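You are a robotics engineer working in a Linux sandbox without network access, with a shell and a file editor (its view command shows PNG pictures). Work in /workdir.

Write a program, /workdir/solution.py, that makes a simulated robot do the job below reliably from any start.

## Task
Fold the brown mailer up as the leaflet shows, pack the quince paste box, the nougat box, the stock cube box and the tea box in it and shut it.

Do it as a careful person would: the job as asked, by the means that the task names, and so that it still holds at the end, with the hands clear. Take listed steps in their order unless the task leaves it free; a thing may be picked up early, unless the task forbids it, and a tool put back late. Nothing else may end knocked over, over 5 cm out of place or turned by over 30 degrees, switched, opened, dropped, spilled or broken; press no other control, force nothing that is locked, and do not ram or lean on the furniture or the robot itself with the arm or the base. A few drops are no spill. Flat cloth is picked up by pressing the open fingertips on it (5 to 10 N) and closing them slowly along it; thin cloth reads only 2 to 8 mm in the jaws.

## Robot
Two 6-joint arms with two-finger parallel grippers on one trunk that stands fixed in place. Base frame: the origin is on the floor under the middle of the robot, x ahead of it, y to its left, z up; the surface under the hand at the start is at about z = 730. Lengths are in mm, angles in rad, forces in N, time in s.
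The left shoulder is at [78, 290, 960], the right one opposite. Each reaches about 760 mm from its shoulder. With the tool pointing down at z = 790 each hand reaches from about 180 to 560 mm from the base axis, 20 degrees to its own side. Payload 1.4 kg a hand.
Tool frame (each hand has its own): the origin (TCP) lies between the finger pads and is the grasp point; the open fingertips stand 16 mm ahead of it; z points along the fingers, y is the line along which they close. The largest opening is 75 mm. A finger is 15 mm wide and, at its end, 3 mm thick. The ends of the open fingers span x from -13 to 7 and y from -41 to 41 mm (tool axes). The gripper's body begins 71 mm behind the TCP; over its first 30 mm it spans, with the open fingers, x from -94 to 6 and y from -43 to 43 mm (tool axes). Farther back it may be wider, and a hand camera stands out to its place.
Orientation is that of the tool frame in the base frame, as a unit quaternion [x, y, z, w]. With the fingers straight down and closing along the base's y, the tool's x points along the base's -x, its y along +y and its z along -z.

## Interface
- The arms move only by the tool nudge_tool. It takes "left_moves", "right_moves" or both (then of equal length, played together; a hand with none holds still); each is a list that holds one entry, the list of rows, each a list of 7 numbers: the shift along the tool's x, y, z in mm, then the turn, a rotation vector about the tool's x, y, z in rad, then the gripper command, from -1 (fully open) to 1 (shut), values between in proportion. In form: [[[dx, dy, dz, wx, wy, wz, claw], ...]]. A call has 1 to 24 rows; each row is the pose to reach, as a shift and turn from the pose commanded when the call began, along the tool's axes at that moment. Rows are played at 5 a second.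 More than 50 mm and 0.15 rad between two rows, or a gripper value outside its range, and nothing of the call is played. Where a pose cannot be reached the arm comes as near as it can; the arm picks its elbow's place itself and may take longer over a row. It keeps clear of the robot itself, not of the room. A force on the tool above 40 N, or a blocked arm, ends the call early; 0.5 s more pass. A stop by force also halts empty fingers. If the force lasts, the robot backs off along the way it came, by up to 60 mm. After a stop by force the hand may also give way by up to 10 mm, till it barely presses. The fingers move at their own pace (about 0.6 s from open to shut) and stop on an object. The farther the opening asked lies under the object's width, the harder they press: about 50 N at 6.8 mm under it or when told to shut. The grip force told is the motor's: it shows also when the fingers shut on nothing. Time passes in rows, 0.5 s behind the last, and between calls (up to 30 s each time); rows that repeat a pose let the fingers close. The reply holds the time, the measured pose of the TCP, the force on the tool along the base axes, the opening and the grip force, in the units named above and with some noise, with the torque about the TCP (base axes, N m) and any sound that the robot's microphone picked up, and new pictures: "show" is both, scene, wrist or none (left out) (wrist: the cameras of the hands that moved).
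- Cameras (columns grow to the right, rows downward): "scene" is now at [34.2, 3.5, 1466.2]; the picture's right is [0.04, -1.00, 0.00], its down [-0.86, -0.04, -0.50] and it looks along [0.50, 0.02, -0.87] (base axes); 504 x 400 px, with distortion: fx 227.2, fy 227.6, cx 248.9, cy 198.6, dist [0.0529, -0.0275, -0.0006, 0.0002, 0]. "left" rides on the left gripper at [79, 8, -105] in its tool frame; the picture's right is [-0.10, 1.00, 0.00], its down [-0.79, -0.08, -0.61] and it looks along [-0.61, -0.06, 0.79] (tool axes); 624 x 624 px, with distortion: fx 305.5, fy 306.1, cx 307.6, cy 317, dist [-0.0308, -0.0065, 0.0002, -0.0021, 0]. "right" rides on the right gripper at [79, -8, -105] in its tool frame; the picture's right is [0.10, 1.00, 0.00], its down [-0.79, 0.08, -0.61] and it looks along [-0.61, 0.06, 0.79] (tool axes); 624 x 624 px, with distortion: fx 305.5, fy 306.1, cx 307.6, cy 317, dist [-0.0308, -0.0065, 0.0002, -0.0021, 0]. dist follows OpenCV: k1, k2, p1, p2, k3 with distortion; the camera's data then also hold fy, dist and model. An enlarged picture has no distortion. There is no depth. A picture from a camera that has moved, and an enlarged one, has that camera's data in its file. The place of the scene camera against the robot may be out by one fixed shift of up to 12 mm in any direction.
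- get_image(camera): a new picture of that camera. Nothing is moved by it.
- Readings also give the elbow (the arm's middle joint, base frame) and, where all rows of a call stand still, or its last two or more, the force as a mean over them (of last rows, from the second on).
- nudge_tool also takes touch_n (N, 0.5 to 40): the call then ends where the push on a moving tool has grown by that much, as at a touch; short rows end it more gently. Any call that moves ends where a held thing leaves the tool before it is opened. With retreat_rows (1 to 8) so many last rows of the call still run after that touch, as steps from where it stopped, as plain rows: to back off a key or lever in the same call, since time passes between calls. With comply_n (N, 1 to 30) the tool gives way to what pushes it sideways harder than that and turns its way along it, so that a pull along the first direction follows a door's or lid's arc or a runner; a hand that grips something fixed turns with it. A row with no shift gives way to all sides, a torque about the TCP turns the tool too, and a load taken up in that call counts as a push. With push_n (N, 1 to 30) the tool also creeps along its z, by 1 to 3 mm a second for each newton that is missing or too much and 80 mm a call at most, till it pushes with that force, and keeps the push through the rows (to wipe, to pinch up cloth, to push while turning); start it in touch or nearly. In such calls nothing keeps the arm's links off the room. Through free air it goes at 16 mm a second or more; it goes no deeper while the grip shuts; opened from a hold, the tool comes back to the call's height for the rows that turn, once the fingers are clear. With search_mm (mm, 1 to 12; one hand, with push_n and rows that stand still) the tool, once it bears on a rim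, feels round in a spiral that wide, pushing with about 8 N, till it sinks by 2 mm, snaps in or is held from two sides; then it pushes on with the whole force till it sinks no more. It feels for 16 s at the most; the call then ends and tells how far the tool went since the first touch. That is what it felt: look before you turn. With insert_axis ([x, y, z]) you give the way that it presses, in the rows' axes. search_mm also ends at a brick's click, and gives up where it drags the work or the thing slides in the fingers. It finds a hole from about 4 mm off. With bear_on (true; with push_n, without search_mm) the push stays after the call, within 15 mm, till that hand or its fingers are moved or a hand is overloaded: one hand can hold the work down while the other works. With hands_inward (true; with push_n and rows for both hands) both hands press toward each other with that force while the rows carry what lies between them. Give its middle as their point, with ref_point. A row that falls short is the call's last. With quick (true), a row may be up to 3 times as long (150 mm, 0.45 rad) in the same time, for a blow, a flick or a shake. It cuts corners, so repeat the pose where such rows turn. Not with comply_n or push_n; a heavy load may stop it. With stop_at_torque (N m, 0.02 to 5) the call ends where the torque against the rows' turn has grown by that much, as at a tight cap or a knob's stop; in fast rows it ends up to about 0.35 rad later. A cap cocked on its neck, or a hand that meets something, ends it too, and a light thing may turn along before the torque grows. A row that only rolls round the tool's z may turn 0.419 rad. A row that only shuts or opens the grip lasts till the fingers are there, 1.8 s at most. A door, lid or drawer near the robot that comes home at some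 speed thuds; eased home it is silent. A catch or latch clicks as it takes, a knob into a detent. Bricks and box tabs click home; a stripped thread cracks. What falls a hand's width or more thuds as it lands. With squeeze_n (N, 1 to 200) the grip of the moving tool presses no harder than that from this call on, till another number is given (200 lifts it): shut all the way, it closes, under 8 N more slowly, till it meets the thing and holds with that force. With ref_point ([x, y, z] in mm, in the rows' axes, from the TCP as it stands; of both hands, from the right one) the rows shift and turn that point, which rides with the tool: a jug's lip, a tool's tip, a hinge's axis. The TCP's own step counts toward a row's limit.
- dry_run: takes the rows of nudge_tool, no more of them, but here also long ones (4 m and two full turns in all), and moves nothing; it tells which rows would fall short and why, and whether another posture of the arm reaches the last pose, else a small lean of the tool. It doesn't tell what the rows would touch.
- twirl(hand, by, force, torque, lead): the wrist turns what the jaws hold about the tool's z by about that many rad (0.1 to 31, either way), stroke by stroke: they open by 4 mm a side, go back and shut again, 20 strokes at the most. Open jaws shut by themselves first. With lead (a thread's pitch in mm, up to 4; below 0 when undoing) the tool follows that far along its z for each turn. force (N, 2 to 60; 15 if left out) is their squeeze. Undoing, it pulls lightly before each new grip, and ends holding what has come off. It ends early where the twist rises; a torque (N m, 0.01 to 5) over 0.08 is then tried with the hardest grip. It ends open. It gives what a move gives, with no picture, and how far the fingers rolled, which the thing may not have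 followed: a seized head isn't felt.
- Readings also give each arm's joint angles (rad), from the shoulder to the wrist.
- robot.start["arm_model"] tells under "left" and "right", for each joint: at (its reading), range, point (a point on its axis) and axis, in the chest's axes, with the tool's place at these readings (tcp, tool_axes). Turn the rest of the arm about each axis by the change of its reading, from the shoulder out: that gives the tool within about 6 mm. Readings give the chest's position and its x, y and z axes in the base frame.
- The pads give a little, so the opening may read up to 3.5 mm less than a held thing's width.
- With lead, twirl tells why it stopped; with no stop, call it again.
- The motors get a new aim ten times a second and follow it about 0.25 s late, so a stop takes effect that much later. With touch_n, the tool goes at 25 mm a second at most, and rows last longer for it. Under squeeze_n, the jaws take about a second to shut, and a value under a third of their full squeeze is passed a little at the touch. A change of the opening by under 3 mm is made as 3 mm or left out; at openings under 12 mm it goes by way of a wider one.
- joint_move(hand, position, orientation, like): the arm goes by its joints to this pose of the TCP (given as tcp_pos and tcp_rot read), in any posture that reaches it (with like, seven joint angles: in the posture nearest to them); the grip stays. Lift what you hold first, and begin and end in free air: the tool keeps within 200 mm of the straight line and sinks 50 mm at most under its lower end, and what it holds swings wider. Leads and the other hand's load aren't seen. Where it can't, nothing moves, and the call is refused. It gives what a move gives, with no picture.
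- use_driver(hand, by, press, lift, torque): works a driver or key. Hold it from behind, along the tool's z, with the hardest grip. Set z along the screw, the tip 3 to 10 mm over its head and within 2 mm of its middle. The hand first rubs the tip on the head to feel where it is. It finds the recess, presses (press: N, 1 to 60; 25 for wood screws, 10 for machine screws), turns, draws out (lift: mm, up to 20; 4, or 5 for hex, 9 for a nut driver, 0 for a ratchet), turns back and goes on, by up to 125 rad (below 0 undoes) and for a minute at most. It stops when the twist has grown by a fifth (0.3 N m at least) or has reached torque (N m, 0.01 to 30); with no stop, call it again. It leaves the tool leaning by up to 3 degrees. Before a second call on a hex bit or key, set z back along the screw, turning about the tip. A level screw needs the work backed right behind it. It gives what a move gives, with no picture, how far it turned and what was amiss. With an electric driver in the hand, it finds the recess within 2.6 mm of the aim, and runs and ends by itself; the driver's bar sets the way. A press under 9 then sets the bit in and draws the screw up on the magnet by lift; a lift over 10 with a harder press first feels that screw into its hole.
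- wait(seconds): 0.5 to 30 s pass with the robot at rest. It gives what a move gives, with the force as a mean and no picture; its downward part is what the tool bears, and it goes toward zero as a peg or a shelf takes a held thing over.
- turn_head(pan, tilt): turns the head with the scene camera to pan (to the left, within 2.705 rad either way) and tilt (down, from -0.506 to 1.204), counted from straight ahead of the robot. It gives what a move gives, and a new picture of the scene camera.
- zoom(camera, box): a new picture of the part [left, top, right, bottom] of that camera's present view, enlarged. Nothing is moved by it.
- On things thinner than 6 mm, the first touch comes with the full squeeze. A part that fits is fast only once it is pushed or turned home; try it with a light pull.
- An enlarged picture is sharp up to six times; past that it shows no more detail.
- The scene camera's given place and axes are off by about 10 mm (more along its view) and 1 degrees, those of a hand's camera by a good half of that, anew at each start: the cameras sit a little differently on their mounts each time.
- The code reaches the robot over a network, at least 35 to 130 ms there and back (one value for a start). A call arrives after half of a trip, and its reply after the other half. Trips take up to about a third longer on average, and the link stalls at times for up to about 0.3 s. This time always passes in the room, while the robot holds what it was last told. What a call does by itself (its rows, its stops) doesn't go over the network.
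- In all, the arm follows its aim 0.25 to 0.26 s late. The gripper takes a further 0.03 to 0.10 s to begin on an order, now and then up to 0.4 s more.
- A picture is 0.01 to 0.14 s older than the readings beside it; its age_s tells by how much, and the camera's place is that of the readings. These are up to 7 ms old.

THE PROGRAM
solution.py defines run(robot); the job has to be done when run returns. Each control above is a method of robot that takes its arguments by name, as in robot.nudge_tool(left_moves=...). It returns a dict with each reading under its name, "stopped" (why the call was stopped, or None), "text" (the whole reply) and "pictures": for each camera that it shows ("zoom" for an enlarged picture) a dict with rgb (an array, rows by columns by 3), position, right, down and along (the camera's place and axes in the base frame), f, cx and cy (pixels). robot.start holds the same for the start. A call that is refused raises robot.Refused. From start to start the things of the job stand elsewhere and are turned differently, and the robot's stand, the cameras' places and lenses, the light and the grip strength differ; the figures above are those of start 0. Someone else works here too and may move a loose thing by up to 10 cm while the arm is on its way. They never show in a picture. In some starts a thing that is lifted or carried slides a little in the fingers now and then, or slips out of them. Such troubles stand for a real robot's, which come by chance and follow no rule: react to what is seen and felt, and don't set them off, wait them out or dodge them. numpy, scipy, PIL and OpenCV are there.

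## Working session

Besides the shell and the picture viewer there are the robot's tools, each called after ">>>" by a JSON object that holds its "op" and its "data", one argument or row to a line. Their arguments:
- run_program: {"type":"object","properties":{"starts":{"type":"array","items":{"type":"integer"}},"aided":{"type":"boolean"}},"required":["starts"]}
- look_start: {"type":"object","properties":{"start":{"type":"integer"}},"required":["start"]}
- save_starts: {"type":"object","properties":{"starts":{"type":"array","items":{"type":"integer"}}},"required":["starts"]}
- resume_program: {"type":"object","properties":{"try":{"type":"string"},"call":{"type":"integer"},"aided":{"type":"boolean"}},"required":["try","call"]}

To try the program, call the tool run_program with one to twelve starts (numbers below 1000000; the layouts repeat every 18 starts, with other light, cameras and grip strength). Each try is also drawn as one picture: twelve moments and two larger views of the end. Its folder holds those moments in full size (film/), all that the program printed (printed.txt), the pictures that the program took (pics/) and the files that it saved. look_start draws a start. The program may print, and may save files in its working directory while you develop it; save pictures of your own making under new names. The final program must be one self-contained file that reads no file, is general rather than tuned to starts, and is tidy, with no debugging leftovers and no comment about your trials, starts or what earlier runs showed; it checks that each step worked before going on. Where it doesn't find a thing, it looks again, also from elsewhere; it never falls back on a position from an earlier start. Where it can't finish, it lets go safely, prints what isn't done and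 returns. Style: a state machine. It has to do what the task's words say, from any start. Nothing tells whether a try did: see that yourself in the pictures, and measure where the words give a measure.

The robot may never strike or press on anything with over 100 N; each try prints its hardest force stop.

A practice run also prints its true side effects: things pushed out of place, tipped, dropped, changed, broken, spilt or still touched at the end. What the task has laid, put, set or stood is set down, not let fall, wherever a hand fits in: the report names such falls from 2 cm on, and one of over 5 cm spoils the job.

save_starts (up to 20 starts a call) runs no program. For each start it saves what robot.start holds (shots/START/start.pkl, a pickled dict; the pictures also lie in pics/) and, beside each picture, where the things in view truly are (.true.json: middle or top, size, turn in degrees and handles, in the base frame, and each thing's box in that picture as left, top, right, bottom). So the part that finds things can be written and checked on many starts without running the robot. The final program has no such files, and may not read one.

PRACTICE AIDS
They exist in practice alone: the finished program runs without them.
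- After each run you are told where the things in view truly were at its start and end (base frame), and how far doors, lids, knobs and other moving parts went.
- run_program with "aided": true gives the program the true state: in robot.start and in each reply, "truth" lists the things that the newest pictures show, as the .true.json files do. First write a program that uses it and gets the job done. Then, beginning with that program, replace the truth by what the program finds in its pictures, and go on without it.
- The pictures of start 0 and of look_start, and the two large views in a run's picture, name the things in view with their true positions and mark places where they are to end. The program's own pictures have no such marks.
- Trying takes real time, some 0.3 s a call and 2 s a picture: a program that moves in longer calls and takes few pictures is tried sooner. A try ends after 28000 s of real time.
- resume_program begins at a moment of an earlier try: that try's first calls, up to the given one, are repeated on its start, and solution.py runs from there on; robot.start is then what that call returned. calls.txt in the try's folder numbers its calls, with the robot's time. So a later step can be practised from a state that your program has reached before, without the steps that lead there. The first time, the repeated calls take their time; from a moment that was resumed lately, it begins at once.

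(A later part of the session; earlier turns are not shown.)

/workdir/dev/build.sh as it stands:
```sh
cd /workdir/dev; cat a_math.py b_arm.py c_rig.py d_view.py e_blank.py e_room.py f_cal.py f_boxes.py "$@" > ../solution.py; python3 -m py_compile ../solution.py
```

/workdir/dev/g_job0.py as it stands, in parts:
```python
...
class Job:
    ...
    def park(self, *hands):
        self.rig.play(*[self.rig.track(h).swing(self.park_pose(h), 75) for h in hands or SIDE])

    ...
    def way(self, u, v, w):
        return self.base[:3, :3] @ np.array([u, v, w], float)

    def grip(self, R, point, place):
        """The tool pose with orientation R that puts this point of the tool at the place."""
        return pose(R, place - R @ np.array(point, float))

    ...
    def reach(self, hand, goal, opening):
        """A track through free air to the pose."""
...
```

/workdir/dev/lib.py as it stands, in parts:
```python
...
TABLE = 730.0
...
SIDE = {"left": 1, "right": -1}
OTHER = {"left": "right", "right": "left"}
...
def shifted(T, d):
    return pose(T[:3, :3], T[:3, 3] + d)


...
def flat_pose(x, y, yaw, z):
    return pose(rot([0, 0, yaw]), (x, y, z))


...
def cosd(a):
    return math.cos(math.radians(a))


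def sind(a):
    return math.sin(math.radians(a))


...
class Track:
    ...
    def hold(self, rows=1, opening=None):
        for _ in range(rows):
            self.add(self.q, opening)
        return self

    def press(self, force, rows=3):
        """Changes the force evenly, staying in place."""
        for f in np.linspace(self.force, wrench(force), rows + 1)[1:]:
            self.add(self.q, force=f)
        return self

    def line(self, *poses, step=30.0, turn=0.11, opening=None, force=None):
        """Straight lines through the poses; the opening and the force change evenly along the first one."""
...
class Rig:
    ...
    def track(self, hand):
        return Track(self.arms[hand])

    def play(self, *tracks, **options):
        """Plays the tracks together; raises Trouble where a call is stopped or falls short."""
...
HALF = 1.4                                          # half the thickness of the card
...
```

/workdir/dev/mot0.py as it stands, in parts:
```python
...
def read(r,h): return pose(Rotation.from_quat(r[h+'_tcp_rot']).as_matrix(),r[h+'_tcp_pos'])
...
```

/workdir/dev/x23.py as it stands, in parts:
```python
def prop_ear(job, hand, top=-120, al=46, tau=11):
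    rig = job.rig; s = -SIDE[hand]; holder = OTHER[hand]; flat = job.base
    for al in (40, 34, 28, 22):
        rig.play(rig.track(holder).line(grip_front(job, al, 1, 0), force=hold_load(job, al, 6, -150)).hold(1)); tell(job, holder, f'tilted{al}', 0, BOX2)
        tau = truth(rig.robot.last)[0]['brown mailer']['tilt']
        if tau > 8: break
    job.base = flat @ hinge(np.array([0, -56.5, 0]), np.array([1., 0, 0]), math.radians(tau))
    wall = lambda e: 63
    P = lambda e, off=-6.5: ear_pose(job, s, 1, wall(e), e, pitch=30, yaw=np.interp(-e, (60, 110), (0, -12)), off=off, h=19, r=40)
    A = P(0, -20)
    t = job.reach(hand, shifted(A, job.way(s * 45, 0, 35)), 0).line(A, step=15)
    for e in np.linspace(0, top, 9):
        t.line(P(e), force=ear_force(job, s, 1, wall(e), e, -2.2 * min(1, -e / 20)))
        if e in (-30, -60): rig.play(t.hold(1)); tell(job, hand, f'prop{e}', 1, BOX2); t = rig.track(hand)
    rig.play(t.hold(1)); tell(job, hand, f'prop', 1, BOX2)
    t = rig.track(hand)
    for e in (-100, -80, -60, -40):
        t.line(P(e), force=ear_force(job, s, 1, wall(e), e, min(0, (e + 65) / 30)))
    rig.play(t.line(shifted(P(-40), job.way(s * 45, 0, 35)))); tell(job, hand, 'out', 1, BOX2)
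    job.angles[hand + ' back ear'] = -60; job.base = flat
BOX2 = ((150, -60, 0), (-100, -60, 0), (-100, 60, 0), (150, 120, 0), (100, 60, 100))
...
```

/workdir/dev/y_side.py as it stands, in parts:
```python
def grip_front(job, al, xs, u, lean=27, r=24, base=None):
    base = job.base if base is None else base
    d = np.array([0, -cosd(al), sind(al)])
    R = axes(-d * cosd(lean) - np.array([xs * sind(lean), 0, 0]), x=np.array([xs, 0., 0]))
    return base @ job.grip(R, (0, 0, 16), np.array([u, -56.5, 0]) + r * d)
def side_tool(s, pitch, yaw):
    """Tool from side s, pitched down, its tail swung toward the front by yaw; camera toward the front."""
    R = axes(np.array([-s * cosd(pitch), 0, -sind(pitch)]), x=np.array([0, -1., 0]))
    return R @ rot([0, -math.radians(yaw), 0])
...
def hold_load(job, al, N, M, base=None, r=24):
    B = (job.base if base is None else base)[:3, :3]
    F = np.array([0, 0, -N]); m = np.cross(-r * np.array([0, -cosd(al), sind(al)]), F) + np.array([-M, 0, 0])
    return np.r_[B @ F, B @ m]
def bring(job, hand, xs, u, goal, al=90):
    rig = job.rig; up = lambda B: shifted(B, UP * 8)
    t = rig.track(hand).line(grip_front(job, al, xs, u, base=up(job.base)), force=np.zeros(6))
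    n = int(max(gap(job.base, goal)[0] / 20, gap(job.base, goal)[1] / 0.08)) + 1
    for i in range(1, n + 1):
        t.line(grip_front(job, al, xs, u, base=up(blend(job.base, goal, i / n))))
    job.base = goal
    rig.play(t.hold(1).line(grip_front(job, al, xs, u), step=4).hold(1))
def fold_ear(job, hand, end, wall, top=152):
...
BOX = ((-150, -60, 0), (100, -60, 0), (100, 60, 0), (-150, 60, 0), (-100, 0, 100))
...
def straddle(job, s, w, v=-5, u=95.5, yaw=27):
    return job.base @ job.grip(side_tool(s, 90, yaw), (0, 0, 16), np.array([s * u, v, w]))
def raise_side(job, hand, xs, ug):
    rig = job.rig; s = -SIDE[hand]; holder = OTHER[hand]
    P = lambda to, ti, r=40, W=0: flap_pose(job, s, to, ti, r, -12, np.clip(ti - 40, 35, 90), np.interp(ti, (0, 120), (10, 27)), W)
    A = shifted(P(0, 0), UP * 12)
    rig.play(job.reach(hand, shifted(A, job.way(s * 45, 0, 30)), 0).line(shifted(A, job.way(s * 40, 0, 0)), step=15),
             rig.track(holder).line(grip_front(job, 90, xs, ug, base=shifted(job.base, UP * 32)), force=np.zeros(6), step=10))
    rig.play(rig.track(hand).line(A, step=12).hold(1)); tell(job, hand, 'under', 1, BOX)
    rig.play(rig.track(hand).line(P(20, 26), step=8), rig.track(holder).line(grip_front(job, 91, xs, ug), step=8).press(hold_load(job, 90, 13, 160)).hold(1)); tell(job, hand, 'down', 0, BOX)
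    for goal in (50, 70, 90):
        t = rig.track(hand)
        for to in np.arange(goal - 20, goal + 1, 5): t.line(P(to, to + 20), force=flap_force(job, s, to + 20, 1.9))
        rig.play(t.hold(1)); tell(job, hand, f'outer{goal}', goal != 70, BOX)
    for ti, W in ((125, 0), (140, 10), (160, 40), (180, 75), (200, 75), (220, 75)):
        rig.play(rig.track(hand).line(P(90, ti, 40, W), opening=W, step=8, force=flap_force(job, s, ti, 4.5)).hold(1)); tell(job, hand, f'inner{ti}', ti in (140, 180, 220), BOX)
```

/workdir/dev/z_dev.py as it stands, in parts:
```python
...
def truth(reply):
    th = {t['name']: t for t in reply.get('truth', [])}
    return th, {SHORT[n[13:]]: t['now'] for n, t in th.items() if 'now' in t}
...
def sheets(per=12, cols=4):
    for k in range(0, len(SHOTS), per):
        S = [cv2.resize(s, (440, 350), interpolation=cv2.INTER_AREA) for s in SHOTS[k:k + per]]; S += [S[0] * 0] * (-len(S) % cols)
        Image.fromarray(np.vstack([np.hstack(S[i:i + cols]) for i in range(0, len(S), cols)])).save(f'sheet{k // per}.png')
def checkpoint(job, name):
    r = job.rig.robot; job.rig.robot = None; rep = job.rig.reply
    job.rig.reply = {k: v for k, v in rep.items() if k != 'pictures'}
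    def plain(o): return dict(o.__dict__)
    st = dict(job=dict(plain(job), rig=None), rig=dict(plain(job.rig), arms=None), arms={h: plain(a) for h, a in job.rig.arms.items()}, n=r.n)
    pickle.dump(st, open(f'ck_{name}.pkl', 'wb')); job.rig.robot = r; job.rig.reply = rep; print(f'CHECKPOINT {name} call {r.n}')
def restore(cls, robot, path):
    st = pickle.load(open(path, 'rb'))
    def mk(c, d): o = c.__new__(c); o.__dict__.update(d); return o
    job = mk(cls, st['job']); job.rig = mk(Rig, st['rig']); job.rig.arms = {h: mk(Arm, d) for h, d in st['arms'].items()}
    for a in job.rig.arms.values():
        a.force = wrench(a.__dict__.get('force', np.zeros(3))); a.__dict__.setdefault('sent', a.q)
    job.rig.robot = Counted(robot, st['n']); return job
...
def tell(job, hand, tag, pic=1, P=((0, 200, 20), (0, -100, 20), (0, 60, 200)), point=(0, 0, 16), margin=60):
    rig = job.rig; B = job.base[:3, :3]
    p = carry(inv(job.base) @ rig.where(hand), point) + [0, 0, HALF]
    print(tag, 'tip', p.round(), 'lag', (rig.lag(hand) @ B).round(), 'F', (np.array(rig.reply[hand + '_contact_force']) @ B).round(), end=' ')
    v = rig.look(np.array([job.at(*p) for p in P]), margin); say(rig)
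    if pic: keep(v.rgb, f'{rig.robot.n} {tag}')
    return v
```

>>> {"op": "resume_program", "data": {
  "try": "037_start11",
  "call": 101,
  "aided": true
}}

```text
start 11: the program crashed; ended at 228 s after 5 calls; force stops 0; side effects: ob box front is still touched; picture: runs/046_start11/film.png
truly, at the start (base frame, mm): brown mailer middle [392.0, 9.0, 731.0], turned -80.0 degrees; quince paste box middle [584.0, 423.0, 739.0], turned 153.0 degrees; brown mailer inside top [396.0, 10.0, 733.0], turned -80.0 degrees; nougat box middle [426.0, -305.0, 739.0], turned -129.0 degrees; stock cube box middle [591.0, 259.0, 739.0], turned -99.0 degrees; tea box middle [580.0, -180.0, 739.0], turned -139.0 degrees; brown mailer left inner wall middle [360.0, 197.0, 731.0], turned to 0.0 degrees (shut 90.0, open 0.0); brown mailer left wall top middle [365.0, 166.0, 731.0], turned to 0.0 degrees (shut 90.0, open 0.0); brown mailer left outer wall middle [370.0, 135.0, 731.0], turned to -0.0 degrees (shut 90.0, open 0.0); brown mailer left front ear middle [289.0, 113.0, 731.0], turned to -0.0 degrees (shut 90.0, open 0.0); brown mailer left back ear middle [454.0, 142.0, 731.0], turned to 0.0 degrees (shut 90.0, open 0.0); brown mailer right front ear middle [330.0, -123.0, 731.0], turned to -0.0 degrees (shut 90.0, open 0.0); brown mailer front wall middle [309.0, -5.0, 731.0], turned to 0.0 degrees (shut 90.0, open 0.0); brown mailer right outer wall middle [414.0, -116.0, 731.0], turned to -0.0 degrees (shut 90.0, open 0.0); brown mailer left lid wing middle [541.0, 145.0, 731.0], turned to 0.0 degrees (shut 90.0, open 0.0); brown mailer right wall top middle [419.0, -147.0, 731.0], turned to 0.0 degrees (shut 90.0, open 0.0)
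truly, at the end (base frame, mm): brown mailer middle [440.0, 108.0, 733.0], turned -130.0 degrees; quince paste box middle [462.0, 429.0, 739.0], turned -180.0 degrees; brown mailer inside top [443.0, 105.0, 735.0], turned -130.0 degrees; nougat box middle [328.0, -437.0, 739.0], turned 180.0 degrees; stock cube box middle [323.0, 429.0, 739.0], turned 180.0 degrees; tea box middle [472.0, -438.0, 739.0], turned -180.0 degrees; brown mailer front wall middle [380.0, 158.0, 749.0], turned to 41.1 degrees (shut 90.0, open 0.0); brown mailer right front ear middle [304.0, 66.0, 749.0], turned to 0.0 degrees (shut 90.0, open 0.0); brown mailer left front ear middle [458.0, 249.0, 749.0], turned to 0.0 degrees (shut 90.0, open 0.0); brown mailer right outer wall middle [358.0, 11.0, 733.0], turned to 0.3 degrees (shut 90.0, open 0.0); brown mailer back wall middle [492.0, 64.0, 761.0], turned to 65.2 degrees (shut 90.0, open 0.0); brown mailer left outer wall middle [522.0, 205.0, 734.0], turned to 0.7 degrees (shut 90.0, open 0.0); brown mailer right wall top middle [338.0, -14.0, 734.0], turned to 0.0 degrees (shut 90.0, open 0.0); brown mailer left wall top middle [542.0, 229.0, 734.0], turned to 0.0 degrees (shut 90.0, open 0.0); brown mailer right back ear middle [414.0, -27.0, 760.0], turned to 0.3 degrees (shut 90.0, open 0.0); brown mailer left back ear middle [568.0, 156.0, 760.0], turned to 0.1 degrees (shut 90.0, open 0.0)
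truly, parts that move: brown mailer left inner wall turns from 90 (shut) to 0 (open) degrees: 0 at the start, 0 to 0 on the way, 0 at the end; brown mailer left wall top turns from 90 (shut) to 0 (open) degrees: 0 at the start, 0 to 0 on the way, 0 at the end; brown mailer left outer wall turns from 90 (shut) to 0 (open) degrees: -0 at the start, -0 to 0.8 on the way, 0.7 at the end; brown mailer left front ear turns from 90 (shut) to 0 (open) degrees: -0 at the start, -0 to -0 on the way, 0 at the end; brown mailer left back ear turns from 90 (shut) to 0 (open) degrees: 0 at the start, 0 to 0.1 on the way, 0.1 at the end; brown mailer right front ear turns from 90 (shut) to 0 (open) degrees: -0 at the start, -0 to -0 on the way, 0 at the end; brown mailer front wall turns from 90 (shut) to 0 (open) degrees: 0 at the start, 0 to 90.8 on the way, 41.1 at the end; brown mailer right outer wall turns from 90 (shut) to 0 (open) degrees: -0 at the start, -0 to 0.3 on the way, 0.3 at the end
held tip [  2. -54.  25.] lag [2. 2. 0.] F [ 0.  1. 12.] [104]  [441.0, 107.0, 731.0] -130.0 0 back=65 front=89
tilted40 tip [  0. -76.  14.] lag [ 0. -1. -2.] F [2. 2. 8.] [106]  [440.0, 108.0, 733.0] -130.0 2 back=65 front=41
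Traceback (most recent call last):
  File "solution.py", line 1008, in run
    prop_ear(job, 'right')
    ~~~~~~~~^^^^^^^^^^^^^^
  File "solution.py", line 982, in prop_ear
    rig.play(rig.track(holder).line(grip_front(job, al, 1, 0), force=hold_load(job, al, 6, -150)).hold(1)); tell(job, holder, f'tilted{al}', 0, BOX2)
             ~~~~~~~~~~~~~~~~~~~~~~^^^^^^^^^^^^^^^^^^^^^^^^^^^^^^^^^^^^^^^^^^^^^^^^^^^^^^^^^^^^^^
  File "solution.py", line 301, in line
    raise Trouble(f"the {self.arm.hand} hand cannot reach {B[:3, 3].round()}")
<run_path>.Trouble: the left hand cannot reach [368. 161. 753.]
```

```bash
cd /workdir/dev; python3 - <<'EOF'
s=open('x23.py').read()
a=s.index('def prop_ear'); b=s.index('BOX2 = ')
s='''def prop_ear(job, hand, top=-120, al=60):
    rig = job.rig; s = -SIDE[hand]; holder = OTHER[hand]
    rig.play(rig.track(holder).line(grip_front(job, al, 1, 0), force=hold_load(job, al, 10, 0)).hold(1))
    def P(e, off=-6.5):
        a, n = 44 * cosd(e) + off * sind(e), 44 * sind(e) - off * cosd(e)
        at = np.array([s * (95 + a), 60 - n, np.interp(-e, (10, 60), (7.5, 14))])
        return job.base @ job.grip(side_tool(s, 37, np.interp(-e, (60, 110), (0, -12))), (0, 0, 14), at)
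    push = lambda e, f: -f * job.way(-s * sind(e), -cosd(e), 0)
    A = P(0, -20)
    t = job.reach(hand, shifted(A, job.way(s * 35, 0, 45)), 0).line(A, step=15)
    for e in np.linspace(0, top, 9):
        t.line(P(e), force=push(e, 1.8 * min(1, -e / 20)))
        if e in (-30, -60): rig.play(t.hold(1)); tell(job, hand, f'prop{e}', 1, BOX2); t = rig.track(hand)
    rig.play(t.hold(1)); tell(job, hand, f'prop', 1, BOX2)
    t = rig.track(hand)
    for e in (-100, -80, -60, -40):
        t.line(P(e), force=push(e, max(0, (-e - 65) / 35)))
    rig.play(t.line(shifted(P(-40), job.way(s * 35, 0, 45)))); tell(job, hand, 'out', 1, BOX2)
    job.angles[hand + ' back ear'] = -60
'''+s[b:].replace("        return\n","        assert truth(rig.robot.last)[1]['right back ear'] < -30\n")
open('x23.py','w').write(s)
EOF
sh build.sh g_job0.py z_dev.py y_roll.py y_side.py x23.py
```

```text
(no output)
```

>>> {"op": "resume_program", "data": {
  "try": "037_start11",
  "call": 101,
  "aided": true
}}

```text
start 11: the program ran to its end; ended at 277 s after 34 calls; force stops 0; side effects: ob box front is still touched; picture: runs/047_start11/film.png
truly, at the start (base frame, mm): brown mailer middle [392.0, 9.0, 731.0], turned -80.0 degrees; quince paste box middle [584.0, 423.0, 739.0], turned 153.0 degrees; brown mailer inside top [396.0, 10.0, 733.0], turned -80.0 degrees; nougat box middle [426.0, -305.0, 739.0], turned -129.0 degrees; stock cube box middle [591.0, 259.0, 739.0], turned -99.0 degrees; tea box middle [580.0, -180.0, 739.0], turned -139.0 degrees; brown mailer left inner wall middle [360.0, 197.0, 731.0], turned to 0.0 degrees (shut 90.0, open 0.0); brown mailer left wall top middle [365.0, 166.0, 731.0], turned to 0.0 degrees (shut 90.0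, open 0.0); brown mailer left outer wall middle [370.0, 135.0, 731.0], turned to -0.0 degrees (shut 90.0, open 0.0); brown mailer left front ear middle [289.0, 113.0, 731.0], turned to -0.0 degrees (shut 90.0, open 0.0); brown mailer left back ear middle [454.0, 142.0, 731.0], turned to 0.0 degrees (shut 90.0, open 0.0); brown mailer right front ear middle [330.0, -123.0, 731.0], turned to -0.0 degrees (shut 90.0, open 0.0); brown mailer front wall middle [309.0, -5.0, 731.0], turned to 0.0 degrees (shut 90.0, open 0.0); brown mailer right outer wall middle [414.0, -116.0, 731.0], turned to -0.0 degrees (shut 90.0, open 0.0); brown mailer left lid wing middle [541.0, 145.0, 731.0], turned to 0.0 degrees (shut 90.0, open 0.0); brown mailer right wall top middle [419.0, -147.0, 731.0], turned to 0.0 degrees (shut 90.0, open 0.0)
truly, at the end (base frame, mm): brown mailer middle [400.0, 6.0, 732.0], turned -90.0 degrees; quince paste box middle [462.0, 429.0, 739.0], turned -180.0 degrees; brown mailer inside top [404.0, 6.0, 734.0], turned -90.0 degrees; stock cube box middle [323.0, 429.0, 739.0], turned 180.0 degrees; brown mailer front wall middle [345.0, 6.0, 762.0], turned to 92.6 degrees (shut 90.0, open 0.0); brown mailer right front ear middle [345.0, -114.0, 761.0], turned to 0.0 degrees (shut 90.0, open 0.0); brown mailer left inner wall middle [400.0, 196.0, 734.0], turned to -0.0 degrees (shut 90.0, open 0.0); brown mailer left wall top middle [400.0, 165.0, 733.0], turned to -0.0 degrees (shut 90.0, open 0.0); brown mailer right outer wall middle [400.0, -121.0, 733.0], turned to 0.5 degrees (shut 90.0, open 0.0); brown mailer left front ear middle [370.0, 102.0, 759.0], turned to 87.9 degrees (shut 90.0, open 0.0); brown mailer left outer wall middle [400.0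, 133.0, 733.0], turned to 0.9 degrees (shut 90.0, open 0.0); brown mailer right wall top middle [400.0, -153.0, 733.0], turned to 0.1 degrees (shut 90.0, open 0.0); brown mailer back wall middle [461.0, 6.0, 760.0], turned to 82.8 degrees (shut 90.0, open 0.0); brown mailer left back ear middle [460.0, 126.0, 758.0], turned to 0.1 degrees (shut 90.0, open 0.0); brown mailer left lid wing middle [473.0, 114.0, 843.0], turned to 0.6 degrees (shut 90.0, open 0.0); brown mailer right back ear middle [477.0, -107.0, 756.0], turned to -44.0 degrees (shut 90.0, open 0.0)
truly, parts that move: brown mailer left inner wall turns from 90 (shut) to 0 (open) degrees: 0 at the start, 0 to 0 on the way, -0 at the end; brown mailer left wall top turns from 90 (shut) to 0 (open) degrees: 0 at the start, 0 to 0 on the way, -0 at the end; brown mailer left outer wall turns from 90 (shut) to 0 (open) degrees: -0 at the start, -0 to 1 on the way, 0.9 at the end; brown mailer left front ear turns from 90 (shut) to 0 (open) degrees: -0 at the start, -0 to 168.3 on the way, 87.9 at the end; brown mailer left back ear turns from 90 (shut) to 0 (open) degrees: 0 at the start, 0 to 0.1 on the way, 0.1 at the end; brown mailer right front ear turns from 90 (shut) to 0 (open) degrees: -0 at the start, -0 to -0 on the way, 0 at the end; brown mailer front wall turns from 90 (shut) to 0 (open) degrees: 0 at the start, 0 to 92.6 on the way, 92.6 at the end; brown mailer right outer wall turns from 90 (shut) to 0 (open) degrees: -0 at the start, -0 to 0.5 on the way, 0.5 at the end
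held tip [  2. -54.  25.] lag [2. 2. 0.] F [ 0.  1. 12.] [104]  [441.0, 107.0, 731.0] -130.0 0 back=65 front=89
prop-30.0 tip [134.  74.  11.] lag [-0. -3.  1.] F [ 0. -2. -2.] [108]  [439.0, 108.0, 734.0] -130.0 3 back=63 front=62 Rbe=-29
prop-60.0 tip [120.  91.  18.] lag [-1. -4.  4.] F [ 3. -2.  1.] [110]  [439.0, 109.0, 736.0] -130.0 5 back=65 front=64 Rbe=-58
prop tip [ 78. 100.  18.] lag [ 1. -1.  3.] F [ 4. -2.  2.] [112]  [439.0, 109.0, 736.0] -130.0 4 back=68 front=63 Rbe=-119
out tip [167.  82.  57.] lag [ 0. -1.  0.] F [-2.  0. -2.] [114]  [439.0, 109.0, 736.0] -130.0 4 back=69 front=63 Rbe=-70
free tip [-177. -346.  214.] lag [ 2.  1. -1.] F [ 1. -1. -1.] [118]  [442.0, 110.0, 736.0] -129.0 2 front=62
CHECKPOINT free call 118
held tip [ 47. -58.  25.] lag [ 2. -1. -1.] F [-1. -0. 11.] [124]  [399.0, 6.0, 732.0] -90.0 1 back=78 front=90 Rbe=-44
ear-1 tip [-63. -35.  25.] lag [-0. -2.  0.] F [-2.  4. -1.] [127]  [399.0, 5.0, 732.0] -90.0 1 back=78 front=90 Lfe=168
out tip [-177.  -31.   79.] lag [-2. -2. -0.] F [ 1. -2. -1.] [129]  [399.0, 5.0, 732.0] -90.0 1 back=78 front=90 Lfe=88
CHECKPOINT held call 129
al93 tip [ 47. -57.  25.] lag [ 2. -2. -1.] F [ 0. -1. 14.] [131]  [399.0, 5.0, 731.0] -90.0 0 back=82 front=92 Lfe=88
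al96 tip [ 47. -57.  25.] lag [ 2. -3. -0.] F [ 3. -4. 14.] [133]  [399.0, 5.0, 731.0] -90.0 0 back=82 front=93 Lfe=88
al98 tip [ 46. -57.  27.] lag [ 1. -4.  2.] F [ 1. -4. 14.] [135]  [400.0, 6.0, 732.0] -90.0 1 back=83 front=93 Lfe=88
```

View /workdir/runs/047_start11/sheet0.png

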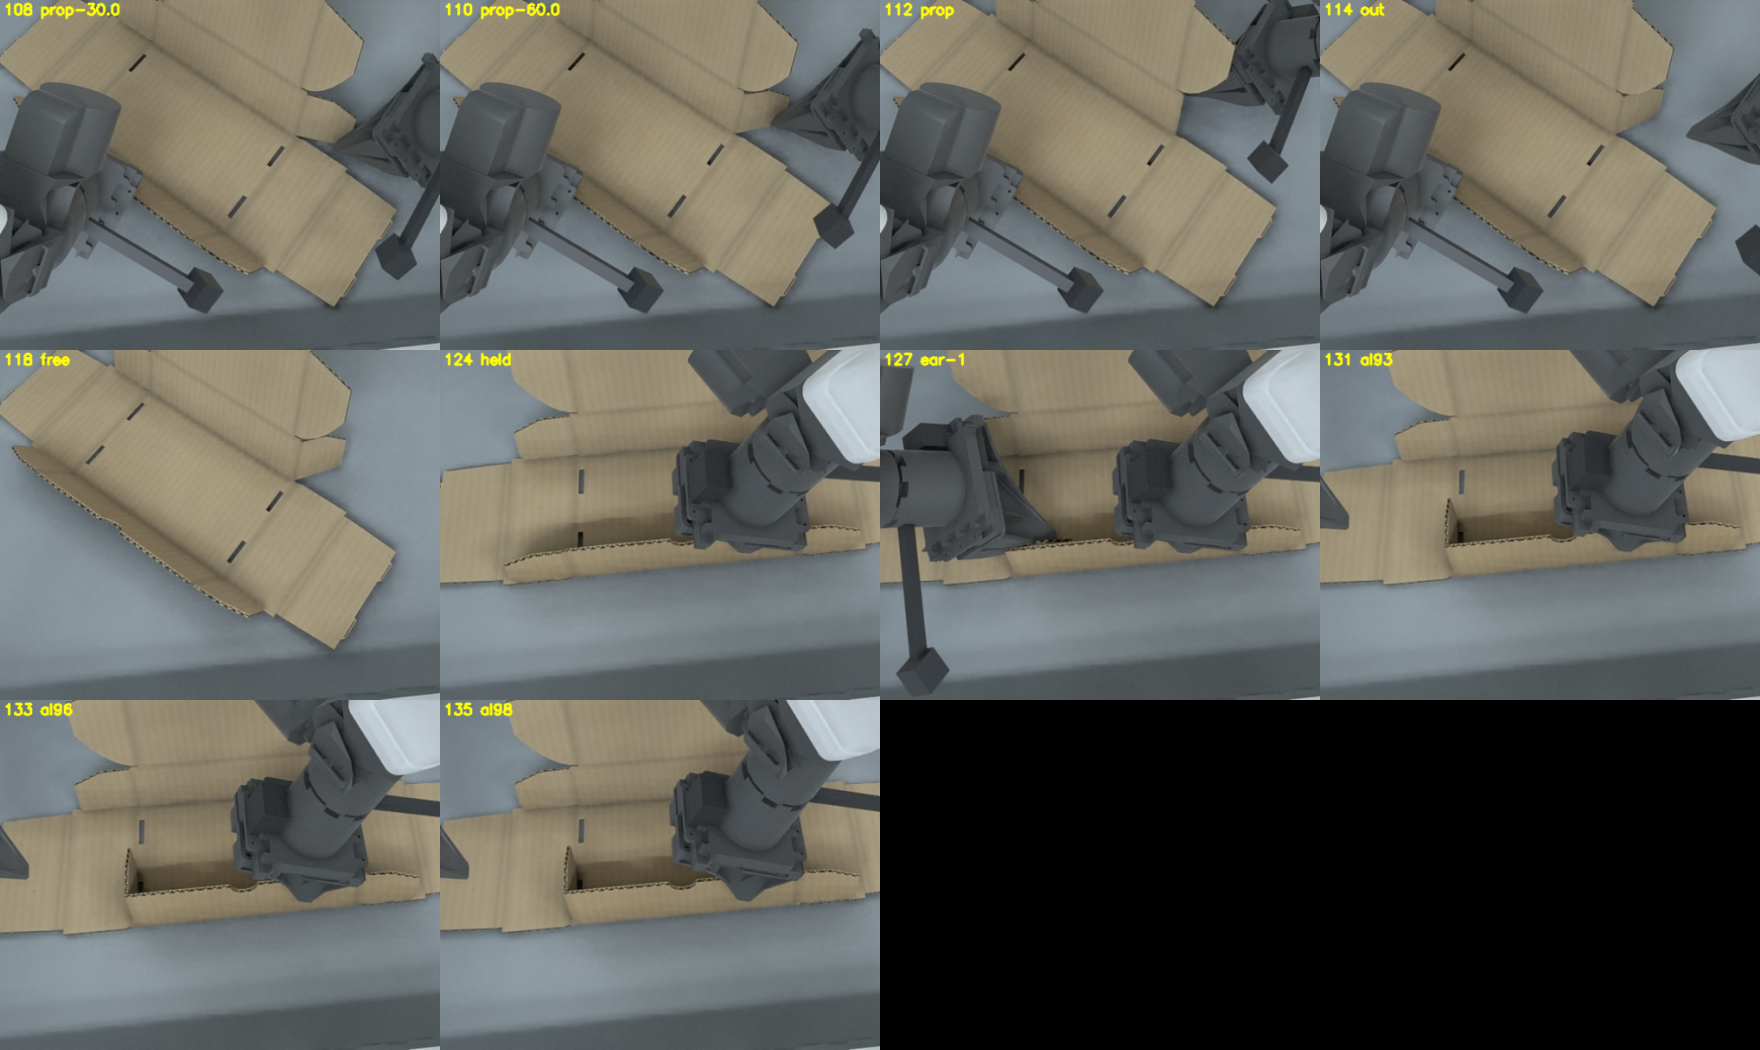

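```bash
cd /workdir/dev; sed -i 's/rig.track(holder).line(grip_front(job, 91, xs, ug), step=8).press(hold_load(job, 90, 13, 160)).hold(1))/rig.track(holder).line(grip_front(job, 94, xs, ug), step=8).press(hold_load(job, 90, 13, 500)).hold(1))/' y_side.py
cat > x24.py <<'EOF'
def run(robot):
    job = restore(Job, robot, '/workdir/runs/047_start11/ck_held.pkl'); rig = job.rig
    try:
        rig.play(rig.track('right').line(grip_front(job, 94, 1, 45), force=hold_load(job, 90, 13, 500)).hold(1))
        job.angles['back'] = 82
        fold_ear(job, 'left', 1, 82, top=150)
        checkpoint(job, 'ears')
        raise_side(job, 'left', 1, 45); s = -1
        checkpoint(job, 'over')
        for W, w in ((55, 20), (35, 15), (20, 14), (12, 14), (6, 14)):
            rig.play(rig.track('left').line(straddle(job, s, w, -12), opening=W, force=(0, 0, -2 * (W > 30)), step=4).hold(2)); tell(job, 'left', f'W{W}', W != 55, BOX); print(rig.reply['left_gripper_width'], rig.reply['left_finger_force'])
        checkpoint(job, 'squeezed')
    finally:
        sheets()
EOF
sh build.sh g_job0.py z_dev.py y_roll.py y_side.py x24.py
```

```text
(no output)
```

>>> {"op": "resume_program", "data": {
  "try": "047_start11",
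  "call": 129,
  "aided": true
}}

```text
start 11: the program ran to its end; ended at 310 s after 38 calls; force stops 0; side effects: ob box front is still touched; ob box left side is still touched; ob box left inner is still touched; picture: runs/048_start11/film.png
truly, at the start (base frame, mm): brown mailer middle [392.0, 9.0, 731.0], turned -80.0 degrees; quince paste box middle [584.0, 423.0, 739.0], turned 153.0 degrees; brown mailer inside top [396.0, 10.0, 733.0], turned -80.0 degrees; nougat box middle [426.0, -305.0, 739.0], turned -129.0 degrees; stock cube box middle [591.0, 259.0, 739.0], turned -99.0 degrees; tea box middle [580.0, -180.0, 739.0], turned -139.0 degrees; brown mailer left inner wall middle [360.0, 197.0, 731.0], turned to 0.0 degrees (shut 90.0, open 0.0); brown mailer left wall top middle [365.0, 166.0, 731.0], turned to 0.0 degrees (shut 90.0, open 0.0); brown mailer left outer wall middle [370.0, 135.0, 731.0], turned to -0.0 degrees (shut 90.0, open 0.0); brown mailer left front ear middle [289.0, 113.0, 731.0], turned to -0.0 degrees (shut 90.0, open 0.0); brown mailer left back ear middle [454.0, 142.0, 731.0], turned to 0.0 degrees (shut 90.0, open 0.0); brown mailer right front ear middle [330.0, -123.0, 731.0], turned to -0.0 degrees (shut 90.0, open 0.0); brown mailer front wall middle [309.0, -5.0, 731.0], turned to 0.0 degrees (shut 90.0, open 0.0); brown mailer right outer wall middle [414.0, -116.0, 731.0], turned to -0.0 degrees (shut 90.0, open 0.0); brown mailer left lid wing middle [541.0, 145.0, 731.0], turned to 0.0 degrees (shut 90.0, open 0.0); brown mailer right wall top middle [419.0, -147.0, 731.0], turned to 0.0 degrees (shut 90.0, open 0.0)
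truly, at the end (base frame, mm): brown mailer middle [402.0, 4.0, 731.0], turned -90.0 degrees; quince paste box middle [462.0, 429.0, 739.0], turned -180.0 degrees; brown mailer inside top [406.0, 4.0, 733.0], turned -90.0 degrees; stock cube box middle [323.0, 429.0, 739.0], turned 180.0 degrees; brown mailer left outer wall middle [402.0, 102.0, 760.0], turned to 90.2 degrees (shut 90.0, open 0.0); brown mailer left inner wall middle [402.0, 96.0, 763.0], turned to 113.1 degrees (shut 90.0, open 0.0); brown mailer left wall top middle [402.0, 99.0, 790.0], turned to 66.8 degrees (shut 90.0, open 0.0); brown mailer front wall middle [346.0, 4.0, 760.0], turned to 91.5 degrees (shut 90.0, open 0.0); brown mailer left back ear middle [438.0, 99.0, 762.0], turned to 89.7 degrees (shut 90.0, open 0.0); brown mailer right front ear middle [346.0, -116.0, 759.0], turned to 0.0 degrees (shut 90.0, open 0.0); brown mailer right outer wall middle [401.0, -123.0, 732.0], turned to 0.4 degrees (shut 90.0, open 0.0); brown mailer right wall top middle [401.0, -155.0, 732.0], turned to 0.1 degrees (shut 90.0, open 0.0); brown mailer back wall middle [462.0, 3.0, 760.0], turned to 82.4 degrees (shut 90.0, open 0.0); brown mailer left lid wing middle [475.0, 111.0, 843.0], turned to -1.3 degrees (shut 90.0, open 0.0); brown mailer right back ear middle [480.0, -109.0, 756.0], turned to -46.7 degrees (shut 90.0, open 0.0); brown mailer right inner wall middle [401.0, -186.0, 732.0], turned to -0.0 degrees (shut 90.0, open 0.0)
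truly, parts that move: brown mailer left inner wall turns from 90 (shut) to 0 (open) degrees: 0 at the start, 0 to 113.1 on the way, 113.1 at the end; brown mailer left wall top turns from 90 (shut) to 0 (open) degrees: 0 at the start, 0 to 68 on the way, 66.8 at the end; brown mailer left outer wall turns from 90 (shut) to 0 (open) degrees: -0 at the start, -0 to 90.4 on the way, 90.2 at the end; brown mailer left front ear turns from 90 (shut) to 0 (open) degrees: -0 at the start, -0 to 168.3 on the way, 89.7 at the end; brown mailer left back ear turns from 90 (shut) to 0 (open) degrees: 0 at the start, 0 to 156.2 on the way, 89.7 at the end; brown mailer right front ear turns from 90 (shut) to 0 (open) degrees: -0 at the start, -0 to -0 on the way, 0 at the end; brown mailer front wall turns from 90 (shut) to 0 (open) degrees: 0 at the start, 0 to 92.5 on the way, 91.5 at the end; brown mailer right outer wall turns from 90 (shut) to 0 (open) degrees: -0 at the start, -0 to 0.5 on the way, 0.4 at the end
-90.0 11 back=79 front=78 Lbe=80 Lfe=88 Louter=3
down tip [-199.  -13.   32.] lag [-3. -1. -4.] F [-1.  1. -2.] [139]  [402.0, 4.0, 731.0] -90.0 0 back=81 front=92 Lbe=80 Lfe=88 Linner=8 Louter=15 Ltop=9
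outer50 tip [-152.  -14.   86.] lag [ 3. -2. -0.] F [-1.  1. -2.] [141]  [402.0, 4.0, 731.0] -90.0 0 front=92 Lbe=81 Lfe=88 Linner=7 Louter=56 Ltop=8 Lwing=-1
outer70 tip [-121.  -15.  101.] lag [ 2. -3.  1.] F [-2.  2. -3.] [143]  [402.0, 4.0, 731.0] -90.0 0 front=92 Lbe=86 Lfe=89 Linner=6 Louter=77 Ltop=7 Lwing=-1
outer90 tip [-88. -14. 101.] lag [-1. -2. -2.] F [-4. -2.  2.] [145]  [402.0, 4.0, 731.0] -90.0 0 front=92 Lbe=90 Lfe=90 Linner=12 Louter=90 Ltop=14 Lwing=-1
inner125 tip [-73. -14.  94.] lag [ 4. -2. -5.] F [-4. -1.  0.] [147]  [402.0, 4.0, 731.0] -90.0 0 front=92 Lbe=90 Lfe=90 Linner=13 Louter=90 Ltop=34 Lwing=-1
inner140 tip [-67. -14.  88.] lag [ 6. -2. -4.] F [-4. -0.  1.] [149]  [402.0, 4.0, 731.0] -90.0 0 front=92 Lbe=90 Lfe=90 Linner=12 Louter=90 Ltop=48 Lwing=-1
inner160 tip [-73. -14.  76.] lag [ 7. -2. -4.] F [-0.  0.  3.] [151]  [402.0, 4.0, 731.0] -90.0 0 front=92 Lbe=90 Lfe=90 Linner=15 Louter=90 Ltop=63 Lwing=-1
inner180 tip [-89. -16.  62.] lag [ 3. -4. -4.] F [2. 0. 3.] [153]  [402.0, 4.0, 731.0] -90.0 0 front=92 Lbe=90 Lfe=90 Linner=26 Louter=90 Ltop=68 Lwing=-1
inner200 tip [-92. -16.  47.] lag [ 1. -4. -4.] F [ 3. -0.  2.] [155]  [402.0, 4.0, 731.0] -90.0 0 front=92 Lbe=90 Lfe=90 Linner=44 Louter=90 Ltop=68 Lwing=-1
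inner220 tip [-103.  -16.   32.] lag [-4. -4. -5.] F [ 3. -0.  3.] [157]  [402.0, 4.0, 731.0] -90.0 0 front=92 Lbe=90 Lfe=90 Linner=67 Louter=90 Ltop=68 Lwing=-1
CHECKPOINT over call 157
W55 tip [-92. -16.  21.] lag [ 3. -4. -0.] F [-1. -1.  2.] [159]  [402.0, 4.0, 731.0] -90.0 0 back=82 front=92 Lbe=90 Lfe=90 Linner=77 Louter=90 Ltop=68
55.2 0.1
W35 tip [-88. -14.  17.] lag [ 7. -2.  1.] F [-0.  1.  2.] [161]  [402.0, 4.0, 731.0] -90.0 0 back=82 front=92 Lbe=90 Lfe=90 Linner=84 Louter=90 Ltop=68
35.0 0.5
W20 tip [-94. -12.  18.] lag [ 2. -0.  2.] F [-1.  0. -0.] [163]  [402.0, 4.0, 731.0] -90.0 0 back=82 front=92 Lbe=90 Lfe=90 Linner=100 Louter=90 Ltop=67
20.5 1.1
W12 tip [-98. -12.  17.] lag [-2. -0.  2.] F [-0. -0.  0.] [165]  [402.0, 4.0, 731.0] -90.0 0 back=82 front=92 Lbe=90 Lfe=90 Linner=111 Louter=90 Ltop=67
10.8 2.2
W6 tip [-99. -13.  18.] lag [-3. -1.  2.] F [-1. -1.  3.] [167]  [402.0, 4.0, 731.0] -90.0 0 back=82 front=92 Lbe=90 Lfe=90 Linner=113 Louter=90 Ltop=67
8.8 21.1
CHECKPOINT squeezed call 167
```

```bash
cd /workdir/dev; cat > x25.py <<'EOF'
def run(robot):
    job = restore(Job, robot, '/workdir/runs/048_start11/ck_squeezed.pkl'); rig = job.rig
    try:
        s = -1
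        for N in (8, 16, 24, 30):
            rig.play(rig.track('left').press((0, 0, -N), 3).hold(2)); tell(job, 'left', f'N{N}', N in (16, 30), BOX); print(rig.reply['left_gripper_width'], rig.reply['left_finger_force'])
        rig.play(rig.track('left').press((0, 0, 0), 3).hold(3, 40)); tell(job, 'left', f'open', 1, BOX)
        rig.play(rig.track('left').line(straddle(job, s, 100, -12)).hold(1)); job.park('left'); tell(job, 'left', f'out', 1, BOX)
    finally:
        sheets()
EOF
sh build.sh g_job0.py z_dev.py y_roll.py y_side.py x25.py
```

```text
(no output)
```

>>> {"op": "resume_program", "data": {
  "try": "048_start11",
  "call": 167,
  "aided": true
}}

```text
start 11: the program crashed; ended at 316 s after 7 calls; force stops 0; side effects: ob box front is still touched; ob box left side is still touched; ob box left inner is still touched; picture: runs/049_start11/film.png
truly, at the start (base frame, mm): brown mailer middle [392.0, 9.0, 731.0], turned -80.0 degrees; quince paste box middle [584.0, 423.0, 739.0], turned 153.0 degrees; brown mailer inside top [396.0, 10.0, 733.0], turned -80.0 degrees; nougat box middle [426.0, -305.0, 739.0], turned -129.0 degrees; stock cube box middle [591.0, 259.0, 739.0], turned -99.0 degrees; tea box middle [580.0, -180.0, 739.0], turned -139.0 degrees; brown mailer left inner wall middle [360.0, 197.0, 731.0], turned to 0.0 degrees (shut 90.0, open 0.0); brown mailer left wall top middle [365.0, 166.0, 731.0], turned to 0.0 degrees (shut 90.0, open 0.0); brown mailer left outer wall middle [370.0, 135.0, 731.0], turned to -0.0 degrees (shut 90.0, open 0.0); brown mailer left front ear middle [289.0, 113.0, 731.0], turned to -0.0 degrees (shut 90.0, open 0.0); brown mailer left back ear middle [454.0,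 142.0, 731.0], turned to 0.0 degrees (shut 90.0, open 0.0); brown mailer right front ear middle [330.0, -123.0, 731.0], turned to -0.0 degrees (shut 90.0, open 0.0); brown mailer front wall middle [309.0, -5.0, 731.0], turned to 0.0 degrees (shut 90.0, open 0.0); brown mailer right outer wall middle [414.0, -116.0, 731.0], turned to -0.0 degrees (shut 90.0, open 0.0); brown mailer left lid wing middle [541.0, 145.0, 731.0], turned to 0.0 degrees (shut 90.0, open 0.0); brown mailer right wall top middle [419.0, -147.0, 731.0], turned to 0.0 degrees (shut 90.0, open 0.0)
truly, at the end (base frame, mm): brown mailer middle [402.0, 4.0, 731.0], turned -90.0 degrees; quince paste box middle [462.0, 429.0, 739.0], turned -180.0 degrees; brown mailer inside top [406.0, 4.0, 733.0], turned -90.0 degrees; nougat box middle [328.0, -437.0, 739.0], turned 180.0 degrees; stock cube box middle [323.0, 429.0, 739.0], turned 180.0 degrees; tea box middle [472.0, -438.0, 739.0], turned -180.0 degrees; brown mailer left front ear middle [372.0, 99.0, 758.0], turned to 89.7 degrees (shut 90.0, open 0.0); brown mailer left outer wall middle [402.0, 102.0, 760.0], turned to 90.2 degrees (shut 90.0, open 0.0); brown mailer left inner wall middle [402.0, 96.0, 763.0], turned to 112.9 degrees (shut 90.0, open 0.0); brown mailer left wall top middle [402.0, 99.0, 790.0], turned to 67.0 degrees (shut 90.0, open 0.0); brown mailer front wall middle [346.0, 4.0, 760.0], turned to 91.5 degrees (shut 90.0, open 0.0); brown mailer left back ear middle [438.0, 99.0, 762.0], turned to 89.7 degrees (shut 90.0, open 0.0); brown mailer right front ear middle [346.0, -116.0, 759.0], turned to 0.0 degrees (shut 90.0, open 0.0); brown mailer right outer wall middle [401.0, -123.0, 732.0], turned to 0.4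 degrees (shut 90.0, open 0.0); brown mailer right wall top middle [401.0, -155.0, 732.0], turned to 0.1 degrees (shut 90.0, open 0.0); brown mailer back wall middle [462.0, 3.0, 760.0], turned to 82.4 degrees (shut 90.0, open 0.0)
truly, parts that move: brown mailer left inner wall turns from 90 (shut) to 0 (open) degrees: 0 at the start, 0 to 113.1 on the way, 112.9 at the end; brown mailer left wall top turns from 90 (shut) to 0 (open) degrees: 0 at the start, 0 to 68 on the way, 67 at the end; brown mailer left outer wall turns from 90 (shut) to 0 (open) degrees: -0 at the start, -0 to 90.4 on the way, 90.2 at the end; brown mailer left front ear turns from 90 (shut) to 0 (open) degrees: -0 at the start, -0 to 89.9 on the way, 89.7 at the end; brown mailer left back ear turns from 90 (shut) to 0 (open) degrees: 0 at the start, 0 to 156.2 on the way, 89.7 at the end; brown mailer right front ear turns from 90 (shut) to 0 (open) degrees: -0 at the start, -0 to -0 on the way, 0 at the end; brown mailer front wall turns from 90 (shut) to 0 (open) degrees: 0 at the start, 0 to 92.5 on the way, 91.5 at the end; brown mailer right outer wall turns from 90 (shut) to 0 (open) degrees: -0 at the start, -0 to 0.5 on the way, 0.4 at the end
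N8 tip [-99. -14.  16.] lag [-3. -2.  1.] F [-2. -0. 12.] [169]  [402.0, 4.0, 731.0] -90.0 0 back=82 front=92 Lbe=90 Lfe=90 Linner=113 Louter=90 Ltop=67
8.8 20.8
N16 tip [-99. -17.  14.] lag [-4. -4. -1.] F [ 0.  0. 19.] [171]  [402.0, 4.0, 731.0] -90.0 0 back=82 front=92 Lbe=90 Lfe=90 Linner=113 Louter=90 Ltop=67
8.8 21.1
N24 tip [-101.  -20.   10.] lag [-5. -8. -5.] F [-0.  1. 24.] [173]  [402.0, 4.0, 731.0] -90.0 0 back=82 front=92 Lbe=90 Lfe=90 Linner=113 Louter=90 Ltop=67
8.8 21.0
   <174> left hand out of reach, approached as far as the arm can: row 1 (row 1: the arm would meet the robot's body; short by 7.0 mm and 0.017 rad)
Traceback (most recent call last):
  File "solution.py", line 984, in run
    rig.play(rig.track('left').press((0, 0, -N), 3).hold(2)); tell(job, 'left', f'N{N}', N in (16, 30), BOX); print(rig.reply['left_gripper_width'], rig.reply['left_finger_force'])
    ~~~~~~~~^^^^^^^^^^^^^^^^^^^^^^^^^^^^^^^^^^^^^^^^^^^^^^^^
  File "solution.py", line 352, in play
    raise Trouble(f"a move was cut short: {self.reply['stopped'] or short[0]}")
<run_path>.Trouble: a move was cut short: left hand out of reach, approached as far as the arm can: row 1 (row 1: the arm would meet the robot's body; short by 7.0 mm and 0.017 rad)
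```

View /workdir/runs/049_start11/sheet0.png

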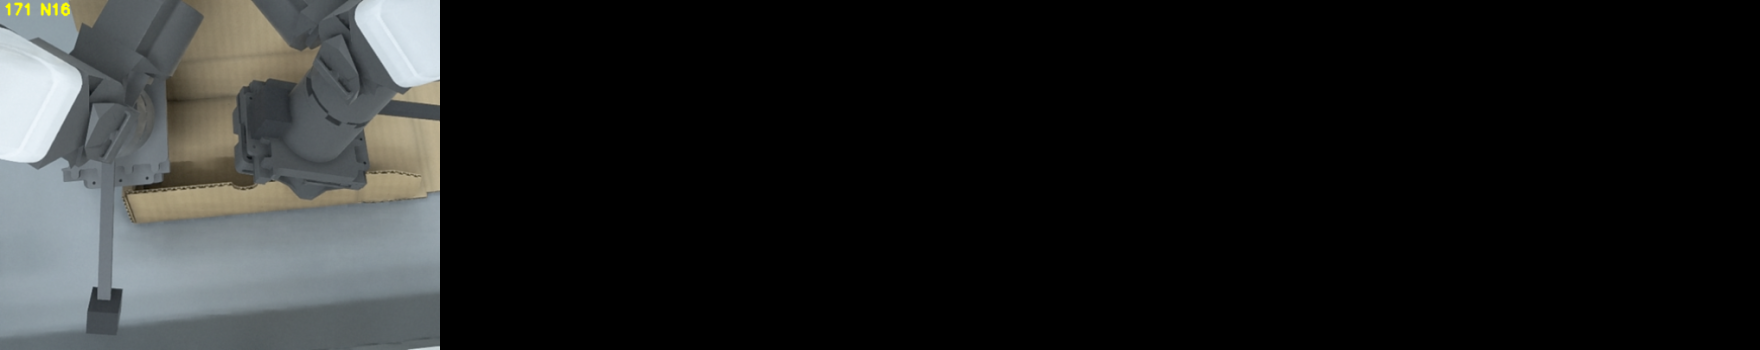

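```bash
cd /workdir/dev; python3 - <<'EOF'
s=open('x23.py').read()
a=s.index('def prop_ear'); b=s.index('def run')
p=s[a:b].replace('top=-120','top=-140').replace("np.interp(-e, (60, 110), (0, -12))","np.interp(-e, (60, 140), (0, -25))").replace("np.linspace(0, top, 9)","np.linspace(0, top, 11)")
p=p.replace("        if e in (-30, -60): rig.play(t.hold(1)); tell(job, hand, f'prop{e}', 1, BOX2); t = rig.track(hand)\n","").replace("(-100, -80, -60, -40)","(-120, -100, -80, -60, -45)").replace("P(-40)","P(-45)")
open('y_prop.py','w').write(p)
EOF
cat > x26.py <<'EOF'
def run(robot):
    job = restore(Job, robot, '/workdir/runs/037_start11/ck_up.pkl'); rig = job.rig
    try:
        P = lambda x, y, psi: flat_pose(x, y, math.radians(psi - 90), TABLE + HALF)
        job.angles = {'front': 90, 'back': 66}
        bring(job, 'left', 1, 0, P(440, 110, -40))
        prop_ear(job, 'right')
        job.park('right')
        rig.play(rig.track('left').line(grip_front(job, 62, 1, 0), force=np.zeros(6)).hold(3, 30).line(grip_front(job, 62, 1, 0, r=90))); job.park('left'); tell(job, 'left', 'free', 0, BOX2)
        job.angles['front'] = 62
        rig.play(job.reach('right', grip_front(job, 62, 1, 45, r=85), 40).line(grip_front(job, 62, 1, 45), step=12).hold(1).hold(4, 0))
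        assert rig.reply['right_gripper_width'] > 1; job.angles['front'] = 90
        rig.play(rig.track('right').line(grip_front(job, 90, 1, 45), force=hold_load(job, 90, 4, 150)))
        bring(job, 'right', 1, 45, P(435, 25, 0)); tell(job, 'right', 'brought', 0, BOX)
        job.base = P(415, 0, 0)
        rig.play(rig.track('right').line(grip_front(job, 90, 1, 45), step=8).press(hold_load(job, 90, 10, 150)).hold(1)); tell(job, 'right', 'held', 1, BOX)
        fold_ear(job, 'left', -1, 90)
        rig.play(rig.track('right').line(grip_front(job, 93, 1, 45), force=hold_load(job, 90, 13, 400)).hold(1))
        job.angles['back'] = 84
        fold_ear(job, 'left', 1, 84, top=150)
        checkpoint(job, 'ears')
        raise_side(job, 'left', 1, 45); s = -1
        checkpoint(job, 'over')
        for W, w in ((55, 20), (35, 15), (20, 14), (12, 14), (6, 14)):
            rig.play(rig.track('left').line(straddle(job, s, w, -12), opening=W, force=(0, 0, -2 * (W > 30)), step=4).hold(2)); tell(job, 'left', f'W{W}', 0, BOX); print(rig.reply['left_gripper_width'], rig.reply['left_finger_force'])
        checkpoint(job, 'squeezed')
    finally:
        sheets()
EOF
sed -i 's/grip_front(job, 94, xs, ug), step=8).press(hold_load(job, 90, 13, 500))/grip_front(job, 93, xs, ug), step=8).press(hold_load(job, 90, 13, 400))/' y_side.py
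sh build.sh g_job0.py z_dev.py y_roll.py y_side.py y_prop.py x26.py
```

```text
(no output)
```

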